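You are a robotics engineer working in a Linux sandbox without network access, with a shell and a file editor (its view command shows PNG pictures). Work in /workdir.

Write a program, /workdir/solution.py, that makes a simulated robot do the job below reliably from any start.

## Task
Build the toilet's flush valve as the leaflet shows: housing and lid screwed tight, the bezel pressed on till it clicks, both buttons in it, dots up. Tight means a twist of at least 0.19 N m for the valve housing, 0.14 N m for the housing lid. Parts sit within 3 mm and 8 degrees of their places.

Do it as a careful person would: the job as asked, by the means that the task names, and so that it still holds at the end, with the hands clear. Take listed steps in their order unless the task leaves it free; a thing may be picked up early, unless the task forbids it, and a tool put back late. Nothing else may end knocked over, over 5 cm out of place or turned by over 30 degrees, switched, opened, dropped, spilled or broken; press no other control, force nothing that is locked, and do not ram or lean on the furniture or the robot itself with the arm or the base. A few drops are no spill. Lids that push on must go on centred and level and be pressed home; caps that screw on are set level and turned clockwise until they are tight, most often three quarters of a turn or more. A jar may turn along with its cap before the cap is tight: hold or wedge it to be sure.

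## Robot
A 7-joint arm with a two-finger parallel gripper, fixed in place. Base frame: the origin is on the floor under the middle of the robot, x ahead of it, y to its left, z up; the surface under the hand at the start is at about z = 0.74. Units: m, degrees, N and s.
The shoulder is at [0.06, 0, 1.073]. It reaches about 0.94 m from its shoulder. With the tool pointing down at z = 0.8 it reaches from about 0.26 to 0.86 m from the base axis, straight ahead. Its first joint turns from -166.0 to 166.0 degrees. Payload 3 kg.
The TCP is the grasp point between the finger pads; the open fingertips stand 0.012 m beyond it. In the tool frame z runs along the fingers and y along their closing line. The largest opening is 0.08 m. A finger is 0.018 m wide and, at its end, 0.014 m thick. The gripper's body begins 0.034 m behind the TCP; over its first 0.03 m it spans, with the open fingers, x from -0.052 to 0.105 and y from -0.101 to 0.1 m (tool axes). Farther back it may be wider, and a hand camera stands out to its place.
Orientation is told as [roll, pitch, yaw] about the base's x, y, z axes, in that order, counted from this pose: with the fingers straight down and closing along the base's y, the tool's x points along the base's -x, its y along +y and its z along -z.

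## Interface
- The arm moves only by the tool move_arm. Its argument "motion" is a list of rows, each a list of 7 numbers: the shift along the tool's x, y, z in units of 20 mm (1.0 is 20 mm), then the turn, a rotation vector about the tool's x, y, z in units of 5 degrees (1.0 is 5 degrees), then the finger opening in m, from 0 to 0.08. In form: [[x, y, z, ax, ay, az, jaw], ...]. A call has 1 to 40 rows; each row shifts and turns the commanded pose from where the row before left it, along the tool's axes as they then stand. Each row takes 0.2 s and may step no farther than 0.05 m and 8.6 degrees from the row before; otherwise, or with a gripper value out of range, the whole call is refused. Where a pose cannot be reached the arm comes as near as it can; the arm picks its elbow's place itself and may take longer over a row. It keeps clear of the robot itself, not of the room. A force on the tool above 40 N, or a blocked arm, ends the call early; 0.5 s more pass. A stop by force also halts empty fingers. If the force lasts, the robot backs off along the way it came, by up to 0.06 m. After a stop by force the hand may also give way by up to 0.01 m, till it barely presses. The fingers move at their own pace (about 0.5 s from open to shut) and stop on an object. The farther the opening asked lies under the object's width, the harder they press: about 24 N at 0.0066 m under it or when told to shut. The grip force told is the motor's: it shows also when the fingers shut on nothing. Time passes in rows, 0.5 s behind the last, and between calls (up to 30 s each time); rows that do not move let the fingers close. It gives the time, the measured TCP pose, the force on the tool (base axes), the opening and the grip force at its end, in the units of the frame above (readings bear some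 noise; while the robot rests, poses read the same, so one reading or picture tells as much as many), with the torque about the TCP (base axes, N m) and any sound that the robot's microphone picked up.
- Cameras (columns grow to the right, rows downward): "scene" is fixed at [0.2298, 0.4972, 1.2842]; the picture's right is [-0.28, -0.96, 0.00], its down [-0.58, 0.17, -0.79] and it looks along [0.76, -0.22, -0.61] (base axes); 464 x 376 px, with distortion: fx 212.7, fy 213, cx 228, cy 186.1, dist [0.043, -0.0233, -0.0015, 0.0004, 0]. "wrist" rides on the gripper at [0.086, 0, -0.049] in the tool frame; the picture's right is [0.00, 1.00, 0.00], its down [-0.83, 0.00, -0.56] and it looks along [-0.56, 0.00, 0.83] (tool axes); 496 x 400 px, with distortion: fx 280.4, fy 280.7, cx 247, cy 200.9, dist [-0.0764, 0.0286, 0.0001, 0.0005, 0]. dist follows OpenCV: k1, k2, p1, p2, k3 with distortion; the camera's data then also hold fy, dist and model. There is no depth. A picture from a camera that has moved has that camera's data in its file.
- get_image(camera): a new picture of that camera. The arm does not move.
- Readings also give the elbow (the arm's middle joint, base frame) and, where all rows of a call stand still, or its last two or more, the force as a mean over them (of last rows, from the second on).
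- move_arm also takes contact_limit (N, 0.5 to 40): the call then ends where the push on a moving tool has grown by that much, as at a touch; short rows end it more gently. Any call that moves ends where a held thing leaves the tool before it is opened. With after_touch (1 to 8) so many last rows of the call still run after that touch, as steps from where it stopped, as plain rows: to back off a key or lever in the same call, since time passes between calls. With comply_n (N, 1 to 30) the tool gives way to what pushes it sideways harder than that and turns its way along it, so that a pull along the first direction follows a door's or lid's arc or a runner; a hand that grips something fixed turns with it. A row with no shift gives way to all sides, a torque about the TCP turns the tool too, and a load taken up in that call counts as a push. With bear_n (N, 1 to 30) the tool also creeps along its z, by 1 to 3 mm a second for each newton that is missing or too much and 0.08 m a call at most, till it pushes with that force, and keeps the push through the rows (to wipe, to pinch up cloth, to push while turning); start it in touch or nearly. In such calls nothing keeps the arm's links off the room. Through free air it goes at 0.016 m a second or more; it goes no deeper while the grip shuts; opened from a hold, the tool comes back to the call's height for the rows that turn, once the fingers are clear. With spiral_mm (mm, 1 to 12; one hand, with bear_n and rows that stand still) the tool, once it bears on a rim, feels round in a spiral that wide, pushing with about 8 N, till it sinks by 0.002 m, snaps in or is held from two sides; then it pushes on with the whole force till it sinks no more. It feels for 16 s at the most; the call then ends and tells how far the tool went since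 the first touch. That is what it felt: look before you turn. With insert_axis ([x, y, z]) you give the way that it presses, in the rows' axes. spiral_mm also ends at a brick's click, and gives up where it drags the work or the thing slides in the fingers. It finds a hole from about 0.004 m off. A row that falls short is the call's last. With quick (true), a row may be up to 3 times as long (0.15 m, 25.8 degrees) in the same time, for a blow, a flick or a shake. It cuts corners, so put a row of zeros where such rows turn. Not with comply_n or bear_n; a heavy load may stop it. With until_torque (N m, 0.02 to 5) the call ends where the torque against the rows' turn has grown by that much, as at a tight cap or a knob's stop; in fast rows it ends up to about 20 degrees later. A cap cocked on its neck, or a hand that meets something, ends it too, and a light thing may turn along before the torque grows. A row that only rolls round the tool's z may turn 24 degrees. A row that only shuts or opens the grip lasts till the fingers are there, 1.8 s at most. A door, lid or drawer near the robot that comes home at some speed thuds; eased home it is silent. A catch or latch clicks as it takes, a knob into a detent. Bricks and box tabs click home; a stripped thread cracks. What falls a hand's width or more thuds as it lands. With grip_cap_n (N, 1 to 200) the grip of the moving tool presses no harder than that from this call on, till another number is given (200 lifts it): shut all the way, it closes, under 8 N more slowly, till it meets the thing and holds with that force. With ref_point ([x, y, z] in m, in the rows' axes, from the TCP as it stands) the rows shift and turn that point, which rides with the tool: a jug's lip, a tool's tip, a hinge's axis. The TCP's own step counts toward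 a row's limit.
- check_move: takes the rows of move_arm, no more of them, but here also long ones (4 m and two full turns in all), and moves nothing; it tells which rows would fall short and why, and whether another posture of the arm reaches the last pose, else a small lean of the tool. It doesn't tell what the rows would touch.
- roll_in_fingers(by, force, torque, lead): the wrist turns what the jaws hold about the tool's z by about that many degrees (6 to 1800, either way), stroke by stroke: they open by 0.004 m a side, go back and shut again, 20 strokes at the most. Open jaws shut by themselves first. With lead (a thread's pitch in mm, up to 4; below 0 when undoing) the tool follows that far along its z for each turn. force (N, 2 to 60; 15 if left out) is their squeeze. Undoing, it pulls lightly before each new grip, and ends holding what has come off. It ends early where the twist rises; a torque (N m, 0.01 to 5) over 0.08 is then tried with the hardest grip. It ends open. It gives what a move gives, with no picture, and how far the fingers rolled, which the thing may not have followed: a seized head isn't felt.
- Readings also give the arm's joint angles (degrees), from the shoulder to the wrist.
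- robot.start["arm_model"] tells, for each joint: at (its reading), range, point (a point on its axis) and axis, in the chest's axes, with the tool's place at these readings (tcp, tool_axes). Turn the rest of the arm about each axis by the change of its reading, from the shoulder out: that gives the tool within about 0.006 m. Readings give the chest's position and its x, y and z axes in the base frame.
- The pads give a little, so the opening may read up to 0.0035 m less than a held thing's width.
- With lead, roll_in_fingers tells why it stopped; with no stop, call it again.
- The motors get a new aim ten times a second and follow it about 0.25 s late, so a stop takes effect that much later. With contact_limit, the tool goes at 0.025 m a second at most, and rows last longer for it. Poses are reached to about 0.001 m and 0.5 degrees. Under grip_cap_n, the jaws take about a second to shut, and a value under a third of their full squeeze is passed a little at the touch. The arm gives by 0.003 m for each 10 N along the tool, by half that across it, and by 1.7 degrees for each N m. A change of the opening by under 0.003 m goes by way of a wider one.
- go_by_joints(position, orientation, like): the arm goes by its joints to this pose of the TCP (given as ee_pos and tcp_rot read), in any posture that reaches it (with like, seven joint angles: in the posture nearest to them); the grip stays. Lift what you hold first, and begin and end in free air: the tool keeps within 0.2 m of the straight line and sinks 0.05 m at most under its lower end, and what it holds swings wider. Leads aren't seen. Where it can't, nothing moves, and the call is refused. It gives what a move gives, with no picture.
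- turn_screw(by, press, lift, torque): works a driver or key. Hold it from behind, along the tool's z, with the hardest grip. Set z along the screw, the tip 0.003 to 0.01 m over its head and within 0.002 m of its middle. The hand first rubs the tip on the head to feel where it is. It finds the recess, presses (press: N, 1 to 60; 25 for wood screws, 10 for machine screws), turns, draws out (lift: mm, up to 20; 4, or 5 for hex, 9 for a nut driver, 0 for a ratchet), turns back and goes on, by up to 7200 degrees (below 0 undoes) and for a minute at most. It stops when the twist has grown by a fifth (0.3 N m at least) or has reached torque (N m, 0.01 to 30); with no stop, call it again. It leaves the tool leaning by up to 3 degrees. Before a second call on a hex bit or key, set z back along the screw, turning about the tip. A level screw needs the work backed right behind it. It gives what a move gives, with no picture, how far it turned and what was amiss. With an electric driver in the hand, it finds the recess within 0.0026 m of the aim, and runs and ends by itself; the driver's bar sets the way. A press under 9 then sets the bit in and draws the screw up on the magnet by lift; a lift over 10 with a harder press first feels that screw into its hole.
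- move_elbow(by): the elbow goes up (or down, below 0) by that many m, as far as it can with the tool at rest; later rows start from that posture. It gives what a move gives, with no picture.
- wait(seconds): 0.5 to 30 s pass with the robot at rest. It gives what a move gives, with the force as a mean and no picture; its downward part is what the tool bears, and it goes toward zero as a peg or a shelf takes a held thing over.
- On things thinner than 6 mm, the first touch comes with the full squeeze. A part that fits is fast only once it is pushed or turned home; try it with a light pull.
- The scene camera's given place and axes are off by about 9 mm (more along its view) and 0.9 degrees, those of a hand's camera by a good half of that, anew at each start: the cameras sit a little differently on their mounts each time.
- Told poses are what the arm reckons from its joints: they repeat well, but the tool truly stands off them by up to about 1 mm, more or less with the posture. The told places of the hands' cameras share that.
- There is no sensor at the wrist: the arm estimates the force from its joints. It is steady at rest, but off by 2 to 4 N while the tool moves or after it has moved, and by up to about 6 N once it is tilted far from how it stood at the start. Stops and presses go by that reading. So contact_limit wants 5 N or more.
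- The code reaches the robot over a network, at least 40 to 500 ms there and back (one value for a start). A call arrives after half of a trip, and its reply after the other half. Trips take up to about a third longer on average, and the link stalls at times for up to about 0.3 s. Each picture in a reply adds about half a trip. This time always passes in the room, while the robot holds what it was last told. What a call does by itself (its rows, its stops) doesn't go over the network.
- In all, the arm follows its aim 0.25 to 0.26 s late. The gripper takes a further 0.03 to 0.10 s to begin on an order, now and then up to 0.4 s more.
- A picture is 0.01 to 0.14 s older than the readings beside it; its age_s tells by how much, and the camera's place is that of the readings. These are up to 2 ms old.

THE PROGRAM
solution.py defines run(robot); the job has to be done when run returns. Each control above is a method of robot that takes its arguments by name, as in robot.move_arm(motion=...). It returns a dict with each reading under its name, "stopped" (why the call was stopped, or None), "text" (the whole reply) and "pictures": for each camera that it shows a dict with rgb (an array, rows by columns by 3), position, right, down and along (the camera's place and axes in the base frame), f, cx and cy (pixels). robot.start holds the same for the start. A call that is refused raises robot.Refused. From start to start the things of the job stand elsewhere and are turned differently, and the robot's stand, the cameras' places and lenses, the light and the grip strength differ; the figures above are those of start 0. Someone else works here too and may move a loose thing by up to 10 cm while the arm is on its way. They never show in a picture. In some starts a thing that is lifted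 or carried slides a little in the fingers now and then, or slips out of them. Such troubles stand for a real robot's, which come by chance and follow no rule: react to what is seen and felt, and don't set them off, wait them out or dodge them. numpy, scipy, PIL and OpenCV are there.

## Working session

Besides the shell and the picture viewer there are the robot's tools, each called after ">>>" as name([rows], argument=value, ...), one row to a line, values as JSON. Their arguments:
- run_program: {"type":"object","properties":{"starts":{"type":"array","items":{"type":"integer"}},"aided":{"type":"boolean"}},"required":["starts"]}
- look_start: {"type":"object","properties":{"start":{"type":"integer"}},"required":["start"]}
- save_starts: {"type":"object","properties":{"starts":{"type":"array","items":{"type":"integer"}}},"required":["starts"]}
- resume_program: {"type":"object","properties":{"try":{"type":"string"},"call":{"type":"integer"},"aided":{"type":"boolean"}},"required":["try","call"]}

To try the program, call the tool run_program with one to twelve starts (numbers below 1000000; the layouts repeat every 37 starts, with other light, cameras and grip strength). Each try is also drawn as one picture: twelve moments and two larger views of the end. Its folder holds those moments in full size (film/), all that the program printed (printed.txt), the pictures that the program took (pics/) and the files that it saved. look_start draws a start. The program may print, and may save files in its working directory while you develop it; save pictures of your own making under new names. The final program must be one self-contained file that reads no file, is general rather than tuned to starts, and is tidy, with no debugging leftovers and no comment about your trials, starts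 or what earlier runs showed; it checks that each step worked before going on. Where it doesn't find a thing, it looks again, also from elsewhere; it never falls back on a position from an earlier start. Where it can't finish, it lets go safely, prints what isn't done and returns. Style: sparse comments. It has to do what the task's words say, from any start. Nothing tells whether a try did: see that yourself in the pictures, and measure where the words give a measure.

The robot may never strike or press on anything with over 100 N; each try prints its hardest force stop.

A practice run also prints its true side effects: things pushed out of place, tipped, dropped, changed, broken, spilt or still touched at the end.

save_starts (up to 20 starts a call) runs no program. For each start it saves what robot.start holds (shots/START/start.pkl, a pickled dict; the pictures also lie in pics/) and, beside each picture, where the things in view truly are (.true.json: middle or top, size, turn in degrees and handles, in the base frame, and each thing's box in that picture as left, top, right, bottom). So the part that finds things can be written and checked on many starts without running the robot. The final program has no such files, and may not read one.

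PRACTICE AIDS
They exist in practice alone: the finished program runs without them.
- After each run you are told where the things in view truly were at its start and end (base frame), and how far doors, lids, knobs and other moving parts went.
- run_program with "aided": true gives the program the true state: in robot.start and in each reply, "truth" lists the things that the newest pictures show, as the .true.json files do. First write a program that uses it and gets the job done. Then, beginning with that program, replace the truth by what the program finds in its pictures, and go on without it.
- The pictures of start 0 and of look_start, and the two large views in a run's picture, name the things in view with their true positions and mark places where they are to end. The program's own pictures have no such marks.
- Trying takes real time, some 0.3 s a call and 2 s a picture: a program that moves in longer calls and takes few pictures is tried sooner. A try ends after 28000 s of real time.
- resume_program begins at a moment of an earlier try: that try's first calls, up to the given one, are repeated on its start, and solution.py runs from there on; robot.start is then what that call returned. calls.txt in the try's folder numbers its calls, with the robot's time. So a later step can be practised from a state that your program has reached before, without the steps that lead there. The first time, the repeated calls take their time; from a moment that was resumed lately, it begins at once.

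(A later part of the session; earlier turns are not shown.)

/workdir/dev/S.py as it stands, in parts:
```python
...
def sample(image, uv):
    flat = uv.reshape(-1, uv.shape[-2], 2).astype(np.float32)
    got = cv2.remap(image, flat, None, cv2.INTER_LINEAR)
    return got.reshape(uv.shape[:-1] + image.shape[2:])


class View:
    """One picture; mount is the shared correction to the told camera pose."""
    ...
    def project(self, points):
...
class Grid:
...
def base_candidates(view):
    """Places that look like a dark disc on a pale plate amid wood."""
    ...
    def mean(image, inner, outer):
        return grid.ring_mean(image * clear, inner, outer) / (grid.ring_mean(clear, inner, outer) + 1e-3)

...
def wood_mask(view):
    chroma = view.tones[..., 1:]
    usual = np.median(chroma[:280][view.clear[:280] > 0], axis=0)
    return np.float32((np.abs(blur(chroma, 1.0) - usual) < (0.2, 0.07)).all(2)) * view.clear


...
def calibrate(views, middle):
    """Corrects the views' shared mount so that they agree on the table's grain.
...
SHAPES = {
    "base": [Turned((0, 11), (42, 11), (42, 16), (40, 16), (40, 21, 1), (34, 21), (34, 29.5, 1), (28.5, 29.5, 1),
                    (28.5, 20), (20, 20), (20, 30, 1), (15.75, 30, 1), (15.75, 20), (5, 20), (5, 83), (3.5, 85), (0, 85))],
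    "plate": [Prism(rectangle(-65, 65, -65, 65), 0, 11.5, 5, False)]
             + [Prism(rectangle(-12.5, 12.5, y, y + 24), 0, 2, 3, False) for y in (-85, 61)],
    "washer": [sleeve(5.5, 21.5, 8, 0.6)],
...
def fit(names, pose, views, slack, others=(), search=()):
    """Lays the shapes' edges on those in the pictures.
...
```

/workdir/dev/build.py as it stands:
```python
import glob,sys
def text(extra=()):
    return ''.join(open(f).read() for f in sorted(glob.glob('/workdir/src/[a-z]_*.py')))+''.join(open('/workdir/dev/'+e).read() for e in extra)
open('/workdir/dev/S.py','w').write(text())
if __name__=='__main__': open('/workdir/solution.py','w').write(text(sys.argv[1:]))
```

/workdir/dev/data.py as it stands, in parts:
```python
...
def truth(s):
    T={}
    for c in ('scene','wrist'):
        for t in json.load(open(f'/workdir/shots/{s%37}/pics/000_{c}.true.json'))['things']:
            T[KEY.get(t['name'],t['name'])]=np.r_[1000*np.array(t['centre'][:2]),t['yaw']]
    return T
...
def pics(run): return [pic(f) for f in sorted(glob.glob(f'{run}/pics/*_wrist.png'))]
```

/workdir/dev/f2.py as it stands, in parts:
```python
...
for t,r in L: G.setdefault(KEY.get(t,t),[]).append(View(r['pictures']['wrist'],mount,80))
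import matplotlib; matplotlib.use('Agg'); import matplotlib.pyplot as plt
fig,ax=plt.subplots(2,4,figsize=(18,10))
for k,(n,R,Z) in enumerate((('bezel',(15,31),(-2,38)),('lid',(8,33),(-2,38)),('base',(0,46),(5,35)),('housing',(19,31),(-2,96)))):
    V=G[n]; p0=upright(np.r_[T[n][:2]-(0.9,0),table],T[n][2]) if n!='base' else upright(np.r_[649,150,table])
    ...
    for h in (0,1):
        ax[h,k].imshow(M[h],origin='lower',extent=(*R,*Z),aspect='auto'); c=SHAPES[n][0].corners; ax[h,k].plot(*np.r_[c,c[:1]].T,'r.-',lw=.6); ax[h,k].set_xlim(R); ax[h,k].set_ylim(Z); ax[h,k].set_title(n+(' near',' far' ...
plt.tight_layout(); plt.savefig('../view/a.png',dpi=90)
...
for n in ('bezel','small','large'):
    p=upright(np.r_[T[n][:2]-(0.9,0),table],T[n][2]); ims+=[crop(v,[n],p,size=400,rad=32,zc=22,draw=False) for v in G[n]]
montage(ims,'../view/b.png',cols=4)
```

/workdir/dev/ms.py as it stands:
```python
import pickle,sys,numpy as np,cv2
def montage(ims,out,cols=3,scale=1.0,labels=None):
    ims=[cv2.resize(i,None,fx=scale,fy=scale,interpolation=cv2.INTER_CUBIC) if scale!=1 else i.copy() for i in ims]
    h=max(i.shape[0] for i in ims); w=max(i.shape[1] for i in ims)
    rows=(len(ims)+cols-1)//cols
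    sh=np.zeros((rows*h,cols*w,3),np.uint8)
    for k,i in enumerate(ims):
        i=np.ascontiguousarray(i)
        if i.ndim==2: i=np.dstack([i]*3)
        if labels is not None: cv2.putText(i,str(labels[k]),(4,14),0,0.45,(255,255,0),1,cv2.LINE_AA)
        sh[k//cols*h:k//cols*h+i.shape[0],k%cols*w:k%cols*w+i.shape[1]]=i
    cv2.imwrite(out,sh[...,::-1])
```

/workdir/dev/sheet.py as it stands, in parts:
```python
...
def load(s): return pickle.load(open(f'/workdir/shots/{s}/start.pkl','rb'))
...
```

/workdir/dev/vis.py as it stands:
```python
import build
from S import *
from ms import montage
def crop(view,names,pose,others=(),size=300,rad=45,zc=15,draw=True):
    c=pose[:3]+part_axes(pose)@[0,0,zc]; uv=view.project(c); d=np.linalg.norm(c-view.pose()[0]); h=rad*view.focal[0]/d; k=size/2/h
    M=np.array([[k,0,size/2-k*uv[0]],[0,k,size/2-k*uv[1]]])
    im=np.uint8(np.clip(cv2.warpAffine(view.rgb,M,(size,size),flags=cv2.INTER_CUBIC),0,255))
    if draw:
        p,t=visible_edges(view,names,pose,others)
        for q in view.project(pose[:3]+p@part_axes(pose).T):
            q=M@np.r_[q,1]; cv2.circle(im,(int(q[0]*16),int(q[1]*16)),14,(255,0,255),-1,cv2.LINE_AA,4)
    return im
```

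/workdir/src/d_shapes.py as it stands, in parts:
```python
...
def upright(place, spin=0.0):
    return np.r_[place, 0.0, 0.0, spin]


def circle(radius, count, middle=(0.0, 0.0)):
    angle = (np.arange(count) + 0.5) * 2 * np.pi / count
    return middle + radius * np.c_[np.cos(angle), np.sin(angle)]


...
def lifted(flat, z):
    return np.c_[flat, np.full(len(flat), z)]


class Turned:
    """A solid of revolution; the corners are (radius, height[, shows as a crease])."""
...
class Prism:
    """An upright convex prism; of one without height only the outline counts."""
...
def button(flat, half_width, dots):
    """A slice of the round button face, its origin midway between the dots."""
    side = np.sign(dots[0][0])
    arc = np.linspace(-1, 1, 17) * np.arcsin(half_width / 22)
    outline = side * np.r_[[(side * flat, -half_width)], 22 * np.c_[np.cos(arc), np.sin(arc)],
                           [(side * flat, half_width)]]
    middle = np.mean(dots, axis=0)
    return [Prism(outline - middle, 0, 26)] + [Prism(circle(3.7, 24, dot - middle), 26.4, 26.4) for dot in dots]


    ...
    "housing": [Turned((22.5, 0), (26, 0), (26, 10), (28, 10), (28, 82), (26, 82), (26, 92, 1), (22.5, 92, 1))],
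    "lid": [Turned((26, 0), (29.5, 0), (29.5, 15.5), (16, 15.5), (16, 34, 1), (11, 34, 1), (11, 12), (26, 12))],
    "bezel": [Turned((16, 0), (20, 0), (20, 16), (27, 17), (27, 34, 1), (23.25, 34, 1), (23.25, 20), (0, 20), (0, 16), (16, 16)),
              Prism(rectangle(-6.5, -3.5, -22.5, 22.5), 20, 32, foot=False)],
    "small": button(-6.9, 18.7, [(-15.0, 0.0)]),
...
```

View /workdir/view/a.png

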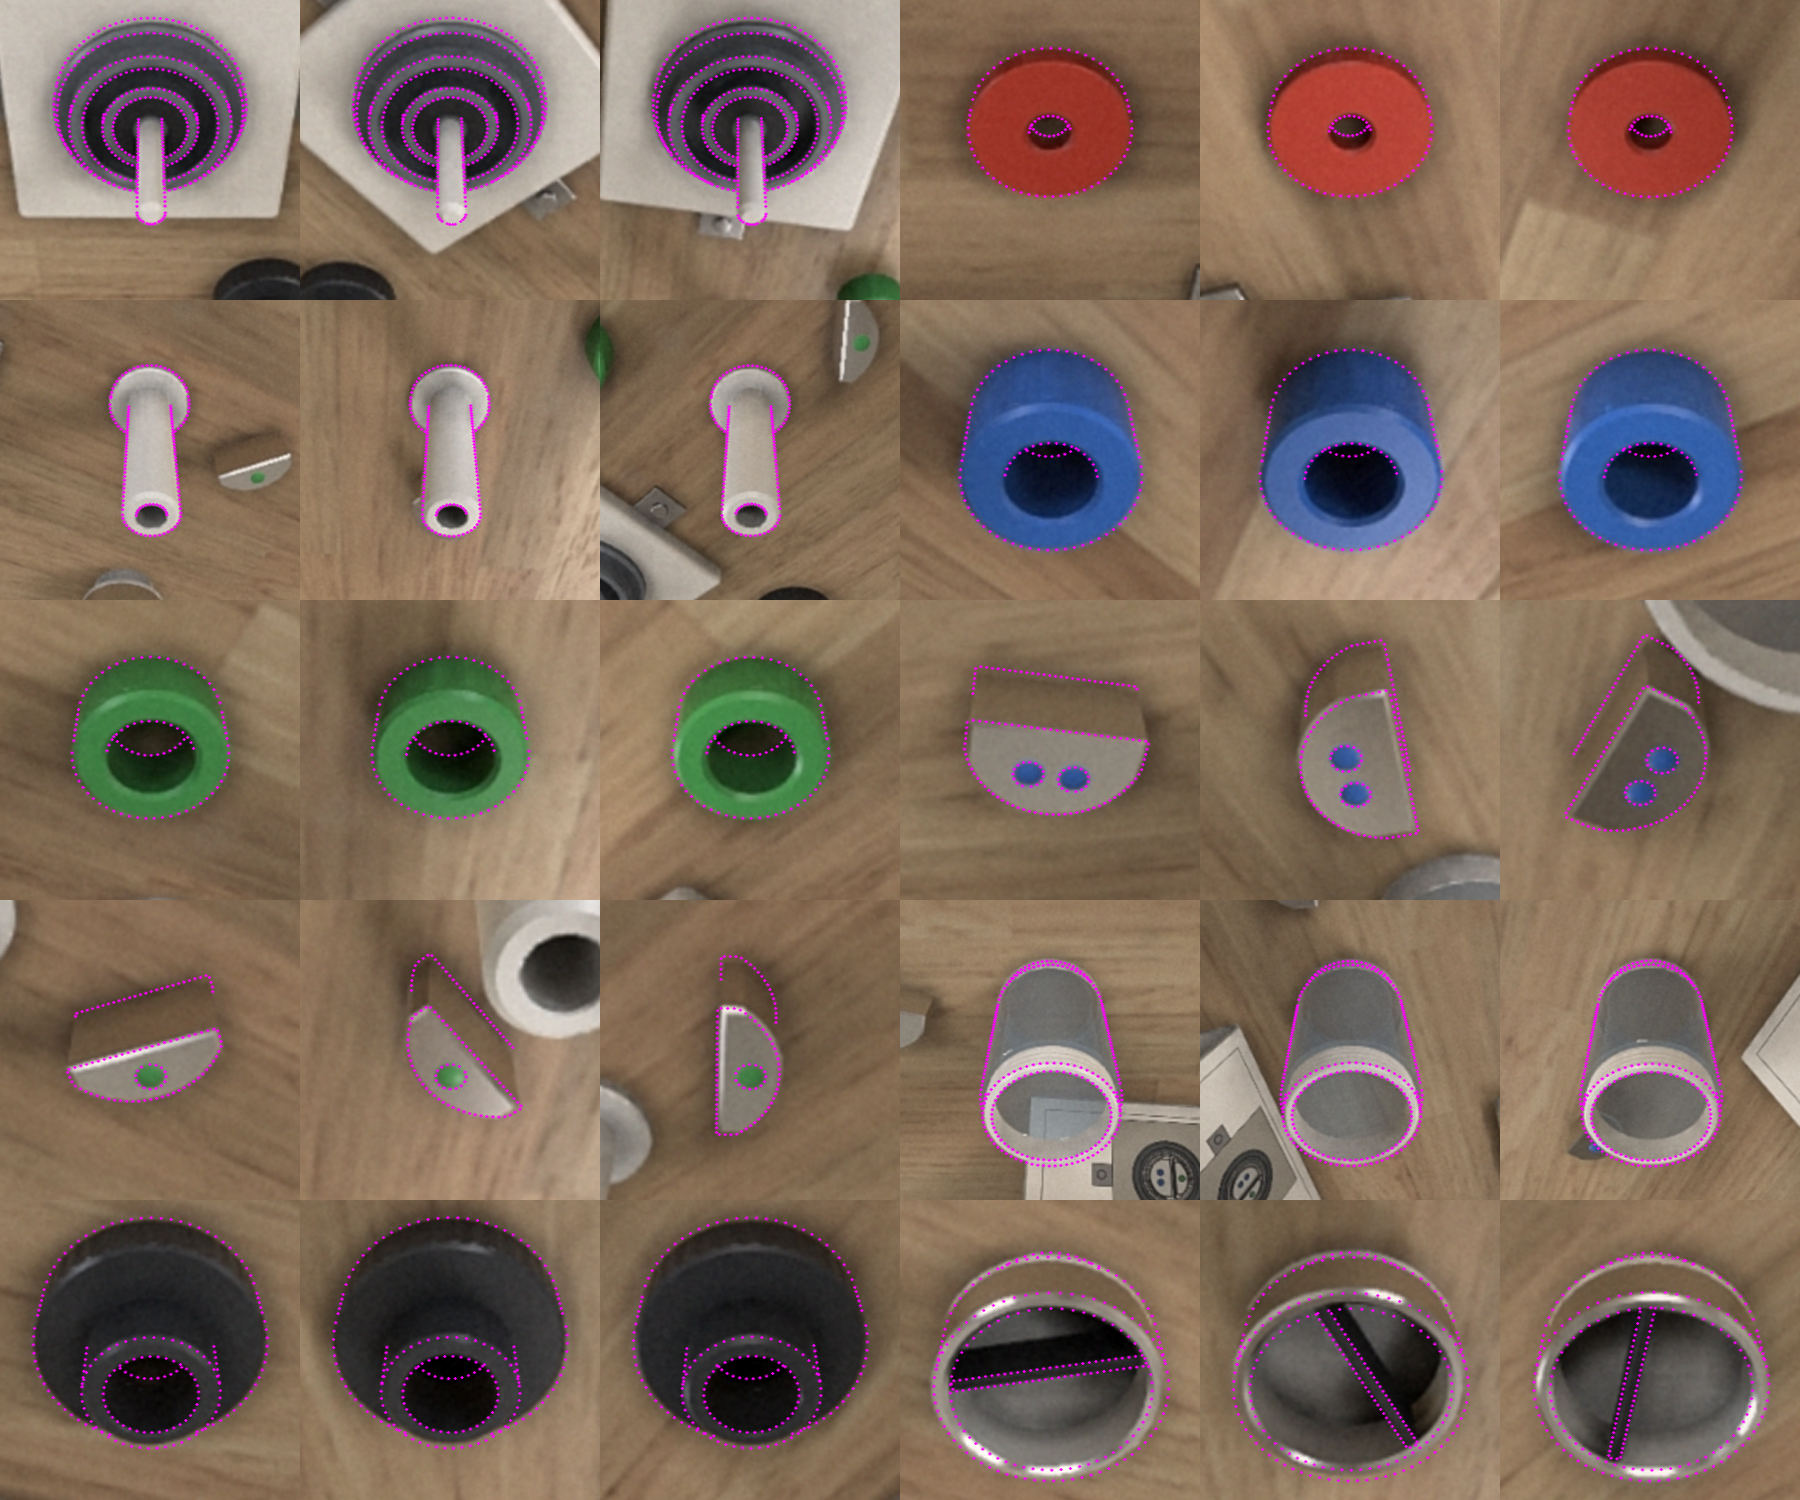

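View /workdir/view/b.png

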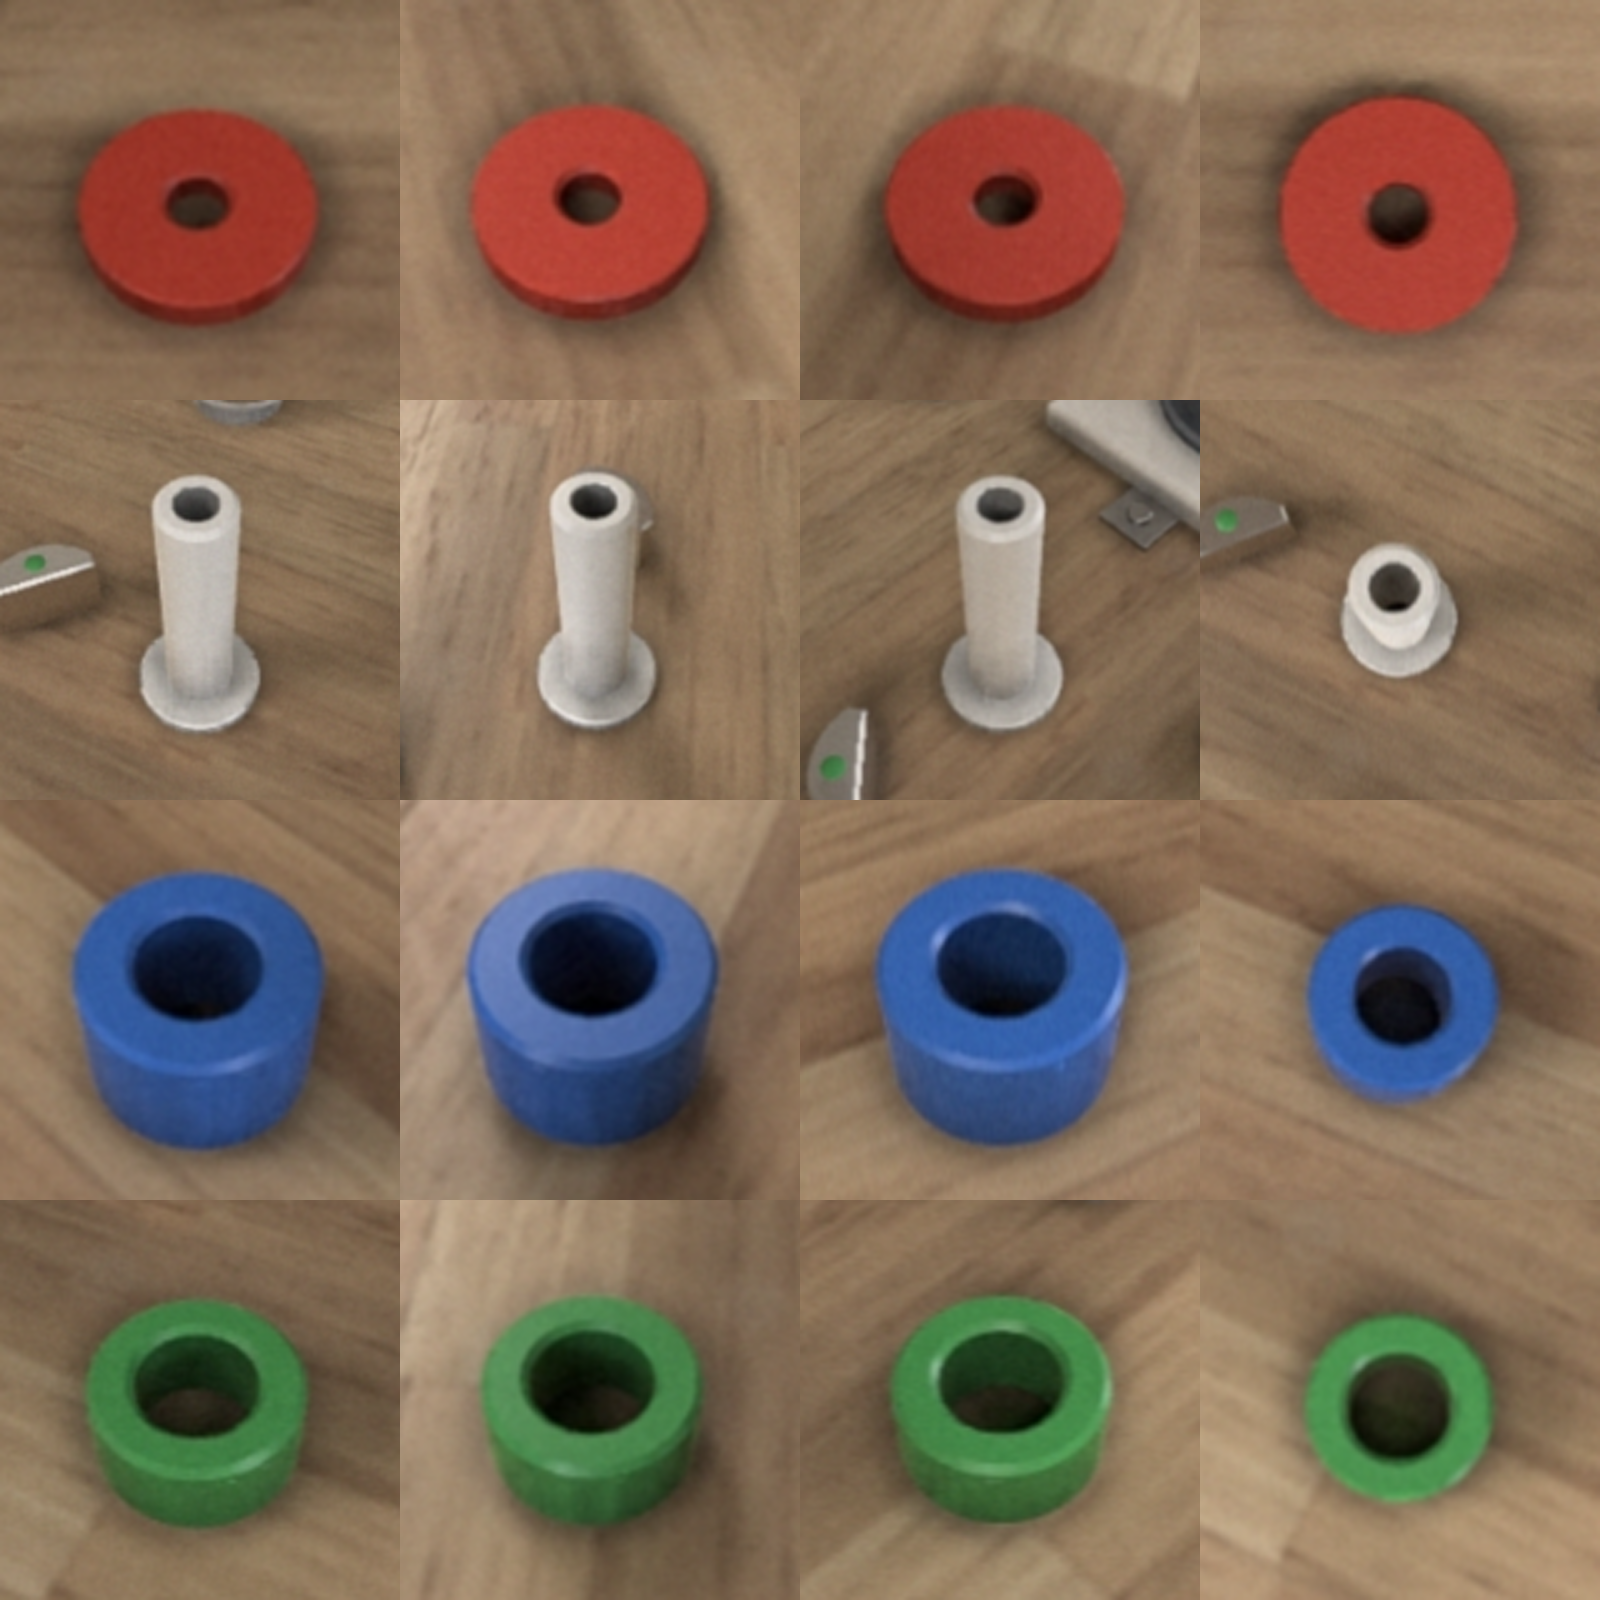

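```bash
cd /workdir/dev; python3 - <<'E'
s=open('f2.py').read()
s=s.replace("import matplotlib; matplotlib.use('Agg'); import matplotlib.pyplot as plt\nfig,ax=plt.subplots(2,4,figsize=(18,10))\n","pl=[[],[]]\n")
a=s.index("        ax[h,k].imshow"); b=s.index("ims=[]")
s=s[:a]+"""        W,H=400,480; im=cv2.applyColorMap(cv2.resize(np.uint8(255*M[h]/M[h].max())[::-1],(W,H)),cv2.COLORMAP_VIRIDIS)[...,::-1].copy()
        f=lambda r,z:(int((r-R[0])/(R[1]-R[0])*W),int(H-(z-Z[0])/(Z[1]-Z[0])*H))
        cv2.polylines(im,[np.array([f(*c) for c in SHAPES[n][0].corners])],True,(255,0,0),1)
        for r in range(R[0],R[1],2 if R[1]-R[0]<30 else 5): cv2.putText(im,str(r),(f(r,0)[0],H-3),0,0.35,(255,255,255)); cv2.line(im,(f(r,0)[0],H),(f(r,0)[0],H-20),(255,255,255))
        for z in range(0,Z[1],5): cv2.putText(im,str(z),(0,f(0,z)[1]),0,0.35,(255,255,255)); cv2.line(im,(0,f(0,z)[1]),(20,f(0,z)[1]),(255,255,255))
        pl[h].append(im)
montage(pl[0]+pl[1],'../view/a.png',cols=4)
"""+s[b:]
s=s.replace("size=400","size=320")
open('f2.py','w').write(s)
E
python3 f2.py && echo ok
```

```text
ok
```

View /workdir/view/a.png

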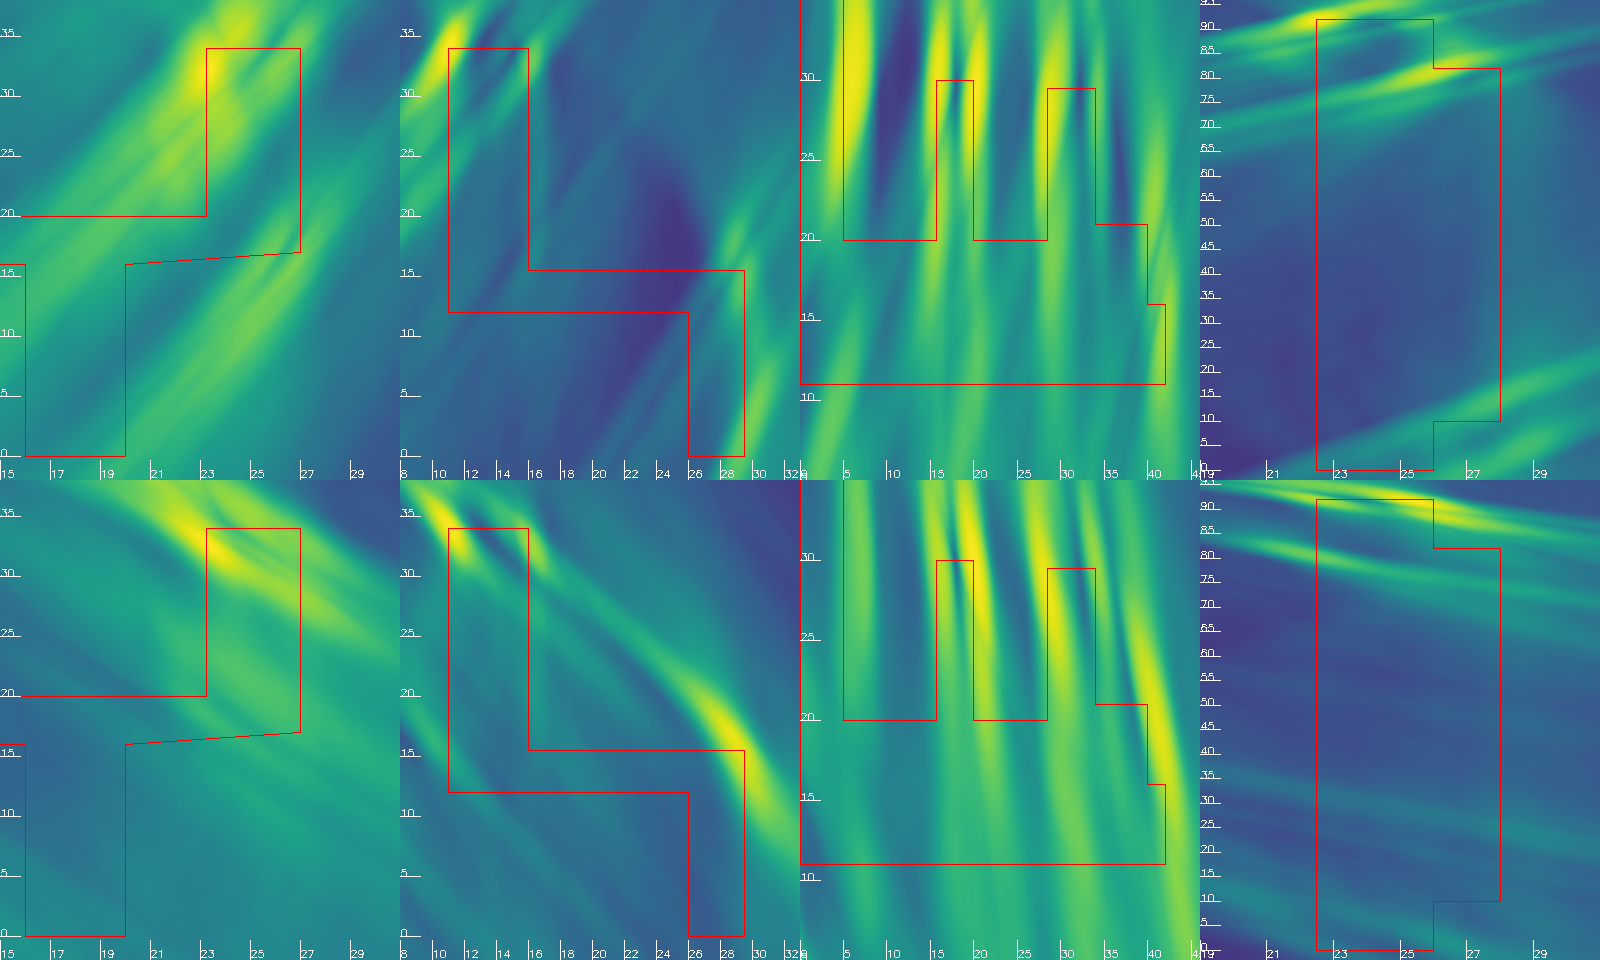

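View /workdir/view/b.png

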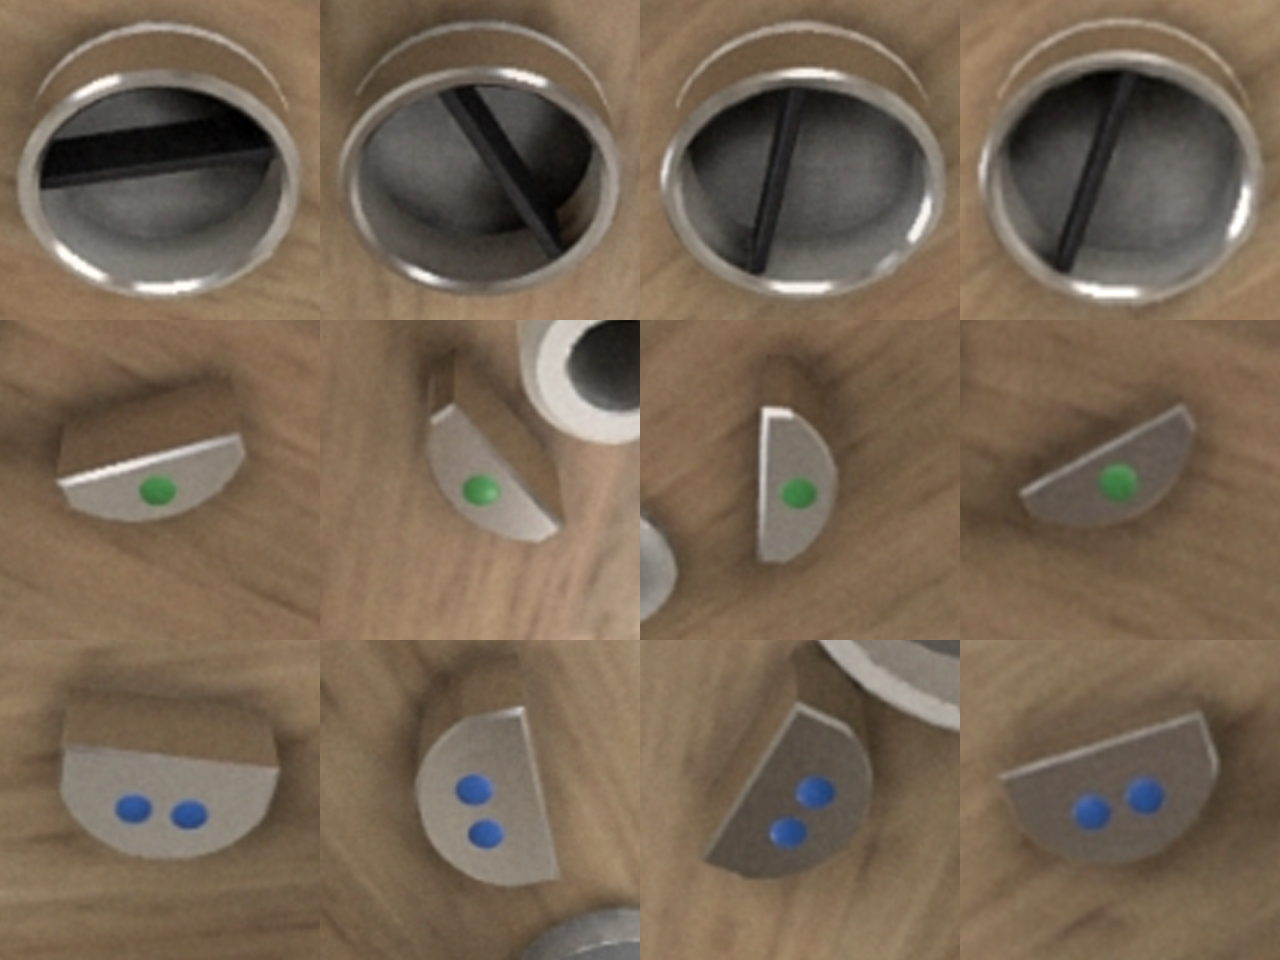

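```bash
cd /workdir; python3 - <<'E'
s=open('src/d_shapes.py').read()
s=s.replace("""Turned((26, 0), (29.5, 0), (29.5, 15.5), (16, 15.5), (16, 34, 1), (11, 34, 1), (11, 12), (26, 12))""","""Turned((26, 0), (28.5, 0), (29.5, 1), (29.5, 15), (28.5, 16), (16.2, 16), (16.2, 33, 1), (15.2, 34),
                   (11, 34, 1), (11, 12), (26, 12))""")
s=s.replace("""(20, 16), (27, 17), (27, 34, 1), (23.25, 34, 1), (23.25, 20), (0, 20), (0, 16), (16, 16)),""","""(20, 16), (27, 16.5), (27, 32.8, 1), (23.2, 32.6, 1), (23.2, 20), (0, 20),
                     (0, 16), (16, 16)),""").replace("20, 32, foot","20, 31.5, foot")
s=s.replace("[Prism(outline - middle, 0, 26)] + [Prism(circle(3.7, 24, dot - middle), 26.4, 26.4) for dot in dots]","[Prism(outline - middle, 0, 25.4)] + [Prism(circle(3.6, 24, dot - middle), 26, 26, 0.8) for dot in dots]")
open('src/d_shapes.py','w').write(s)
E
cd dev; cat > surv.py <<'E'
from vis import *; from data import *
import pickle,os,time
np.set_printoptions(suppress=True,linewidth=220)
def runs(): return sorted(glob.glob('/workdir/runs/011_start*')+glob.glob('/workdir/runs/01[234]_start*'),key=lambda r:int(r.split('start')[-1]))
def survey(run):
    s=int(run.split('start')[-1]); P=pics(run)[1:11]; mount=np.zeros(6); V=[View(p,mount,80) for p in P]
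    f=run+'/cal.pkl'
    if not os.path.exists(f):
        c=max(base_candidates(V[7]),key=lambda k:k[0])[1]; t=calibrate(V,c); pickle.dump((mount,t,c),open(f,'wb'))
    m,t,c=pickle.load(open(f,'rb')); mount[:]=m
    return s,V,t,c
E
cat > f3.py <<'E'
from surv import *
R={'washer':(8,8,19),'blue':(30,13,19),'green':(20,13,18),'lid':(16,18,27),'tube':(88,7,9.5),'tubeb':(88,0,4),'tubef':(5,13,18),'housing':(92,23.3,25.3),'housingb':(45,0,15),'bezel':(33.5,24,26),'bezeli':(30,0,20),'small':(26,0,2.2),'smallo':(26,5,7),'large':(26,3.5,7),'largeo':(26,10,12)}
A={k:[] for k in R}; A['plate']=[];A['dark']=[];W=[]
for run in runs():
    s,V,t,c=survey(run); T=truth(s)
    p,q=fit(['base'],upright(np.r_[c,t]),V[6:],(12,12,0,0,0,0),search=(0,1))
    E=np.array([fit(['base'],p,[v],(2,2,0,0,0,0))[0][:2]-p[:2] for v in V[6:]])
    print(s,p[:3].round(1),round(q,2),np.abs(E).max().round(2),(fit(['base'],p,V[6:],(2,2,2,0,0,0))[0]-p)[2].round(2),np.mean([fit([n],upright(np.r_[T[n][:2],t]),V,(3,3,0,0,0,0),search=(0,1))[0][:2]-T[n][:2] for n in ('washer','blue','green','tube')],0).round(2))
    for v in V:
        w=np.median(v.tones[wood_mask(v)>0],0); W.append(w)
        for k,(z,a,b) in list(R.items())+[('plate',(11,48,60)),('dark',(22,30,39))]:
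            n=k if k in T else k[:-1]; xy=T[n][:2] if n in T else p[:2]
            pts=lifted(np.concatenate([circle(r,16,xy) for r in np.linspace(a,b,3)]),t+z); uv=v.project(pts)[None]
            if sample(v.clear,uv).min()>.99: A[k].append(np.median(sample(v.tones,uv)[0]-w,0))
print('wood',np.percentile(W,(0,5,50,95,100),axis=0).T.round(2).tolist())
for k in A: print(k,len(A[k]),*np.percentile(A[k],(2,10,50,90,98),axis=0).T.round(2))
E
time python3 f3.py
```

```text
1 [599.4 100.5 739.8] 0.53 0.25 -0.19 [-0.27  0.15]
2 [600.  100.  740.2] 0.5 0.32 -0.05 [-0.04 -0.4 ]
3 [598.9  99.8 741.2] 0.54 0.22 0.04 [-1.13 -0.24]
4 [601.2 249.5 740.4] 0.55 0.25 -0.08 [ 1.17 -0.29]
5 [650.3 200.9 739.1] 0.54 0.3 0.25 [0.49 0.46]
6 [749.8  99.3 740.9] 0.53 0.15 -0.11 [-0.16 -0.64]
7 [599.5 200.5 741. ] 0.52 0.16 -0.2 [-0.3   0.38]
8 [601.   99.2 739.4] 0.54 0.25 -0.05 [ 1.21 -0.76]
9 [600.   99.3 740.6] 0.49 0.37 -0.07 [ 0.04 -0.29]
10 [600.6 150.8 741.1] 0.52 0.12 -0.12 [0.95 0.61]
11 [699.1 201.1 739.9] 0.52 0.15 -0.07 [-0.68  0.89]
15 [424.8 565.8 739.8] 0.54 0.3 -0.07 [ 0.49 -0.21]
wood [[4.77, 4.79, 4.91, 5.03, 5.1], [0.17, 0.2, 0.36, 0.45, 0.47], [-0.01, -0.0, 0.02, 0.04, 0.04]]
washer 48 [-0.61 -0.53 -0.43 -0.25 -0.2 ] [0.56 0.59 0.74 0.79 0.81] [-0.4  -0.4  -0.39 -0.37 -0.36]
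blue 41 [-0.37 -0.32 -0.26 -0.15 -0.03] [-1.5  -1.45 -1.4  -1.18 -1.08] [-0.09 -0.08 -0.05 -0.03 -0.02]
green 42 [-0.41 -0.37 -0.31 -0.21 -0.1 ] [-0.45 -0.44 -0.43 -0.41 -0.4 ] [0.39 0.46 0.54 0.56 0.58]
lid 24 [-1.19 -1.11 -0.95 -0.78 -0.63] [-0.45 -0.44 -0.42 -0.39 -0.39] [-0.04 -0.04 -0.04 -0.03 -0.03]
tube 31 [0.28 0.38 0.42 0.49 0.52] [-0.36 -0.35 -0.32 -0.3  -0.26] [-0.02 -0.02 -0.02 -0.01 -0.01]
tubeb 34 [-1.11 -1.04 -0.84 -0.46 -0.31] [-0.39 -0.37 -0.32 -0.25 -0.17] [-0.03 -0.03 -0.02 -0.    0.  ]
tubef 57 [0.1  0.15 0.27 0.35 0.4 ] [-0.36 -0.35 -0.33 -0.3  -0.29] [-0.02 -0.02 -0.02 -0.01 -0.01]
housing 15 [0.27 0.3  0.36 0.41 0.44] [-0.35 -0.34 -0.31 -0.28 -0.26] [-0.02 -0.02 -0.02 -0.01 -0.01]
housingb 34 [-0.55 -0.39 -0.01  0.32  0.45] [-0.56 -0.53 -0.36 -0.13 -0.01] [-0.03 -0.03 -0.02 -0.    0.  ]
bezel 41 [-0.25 -0.19  0.    0.16  0.42] [-0.32 -0.31 -0.27 -0.22 -0.21] [-0.02 -0.02 -0.01 -0.01 -0.01]
bezeli 46 [-1.2  -0.98 -0.58 -0.24 -0.13] [-0.39 -0.37 -0.35 -0.29 -0.26] [-0.03 -0.03 -0.02 -0.01 -0.01]
small 46 [-0.41 -0.39 -0.28 -0.1   0.28] [-0.44 -0.42 -0.38 -0.35 -0.33] [0.12 0.23 0.38 0.5  0.53]
smallo 42 [-0.31 -0.25  0.08  0.23  0.58] [-0.33 -0.31 -0.29 -0.19 -0.16] [-0.02 -0.01  0.01  0.02  0.03]
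large 44 [-0.33 -0.23 -0.02  0.16  0.38] [-0.65 -0.55 -0.49 -0.4  -0.37] [-0.08 -0.07 -0.05 -0.04 -0.03]
largeo 41 [-0.34 -0.22  0.    0.19  0.44] [-0.34 -0.33 -0.28 -0.22 -0.19] [-0.03 -0.03 -0.02 -0.01 -0.01]
plate 65 [0.28 0.31 0.36 0.42 0.44] [-0.35 -0.34 -0.32 -0.3  -0.29] [-0.02 -0.02 -0.02 -0.01 -0.01]
dark 66 [-0.51 -0.44 -0.37 -0.33 -0.3 ] [-0.48 -0.48 -0.45 -0.41 -0.41] [-0.03 -0.03 -0.03 -0.03 -0.02]
real	1m20.931s
user	1m23.937s
sys	0m6.075s
```

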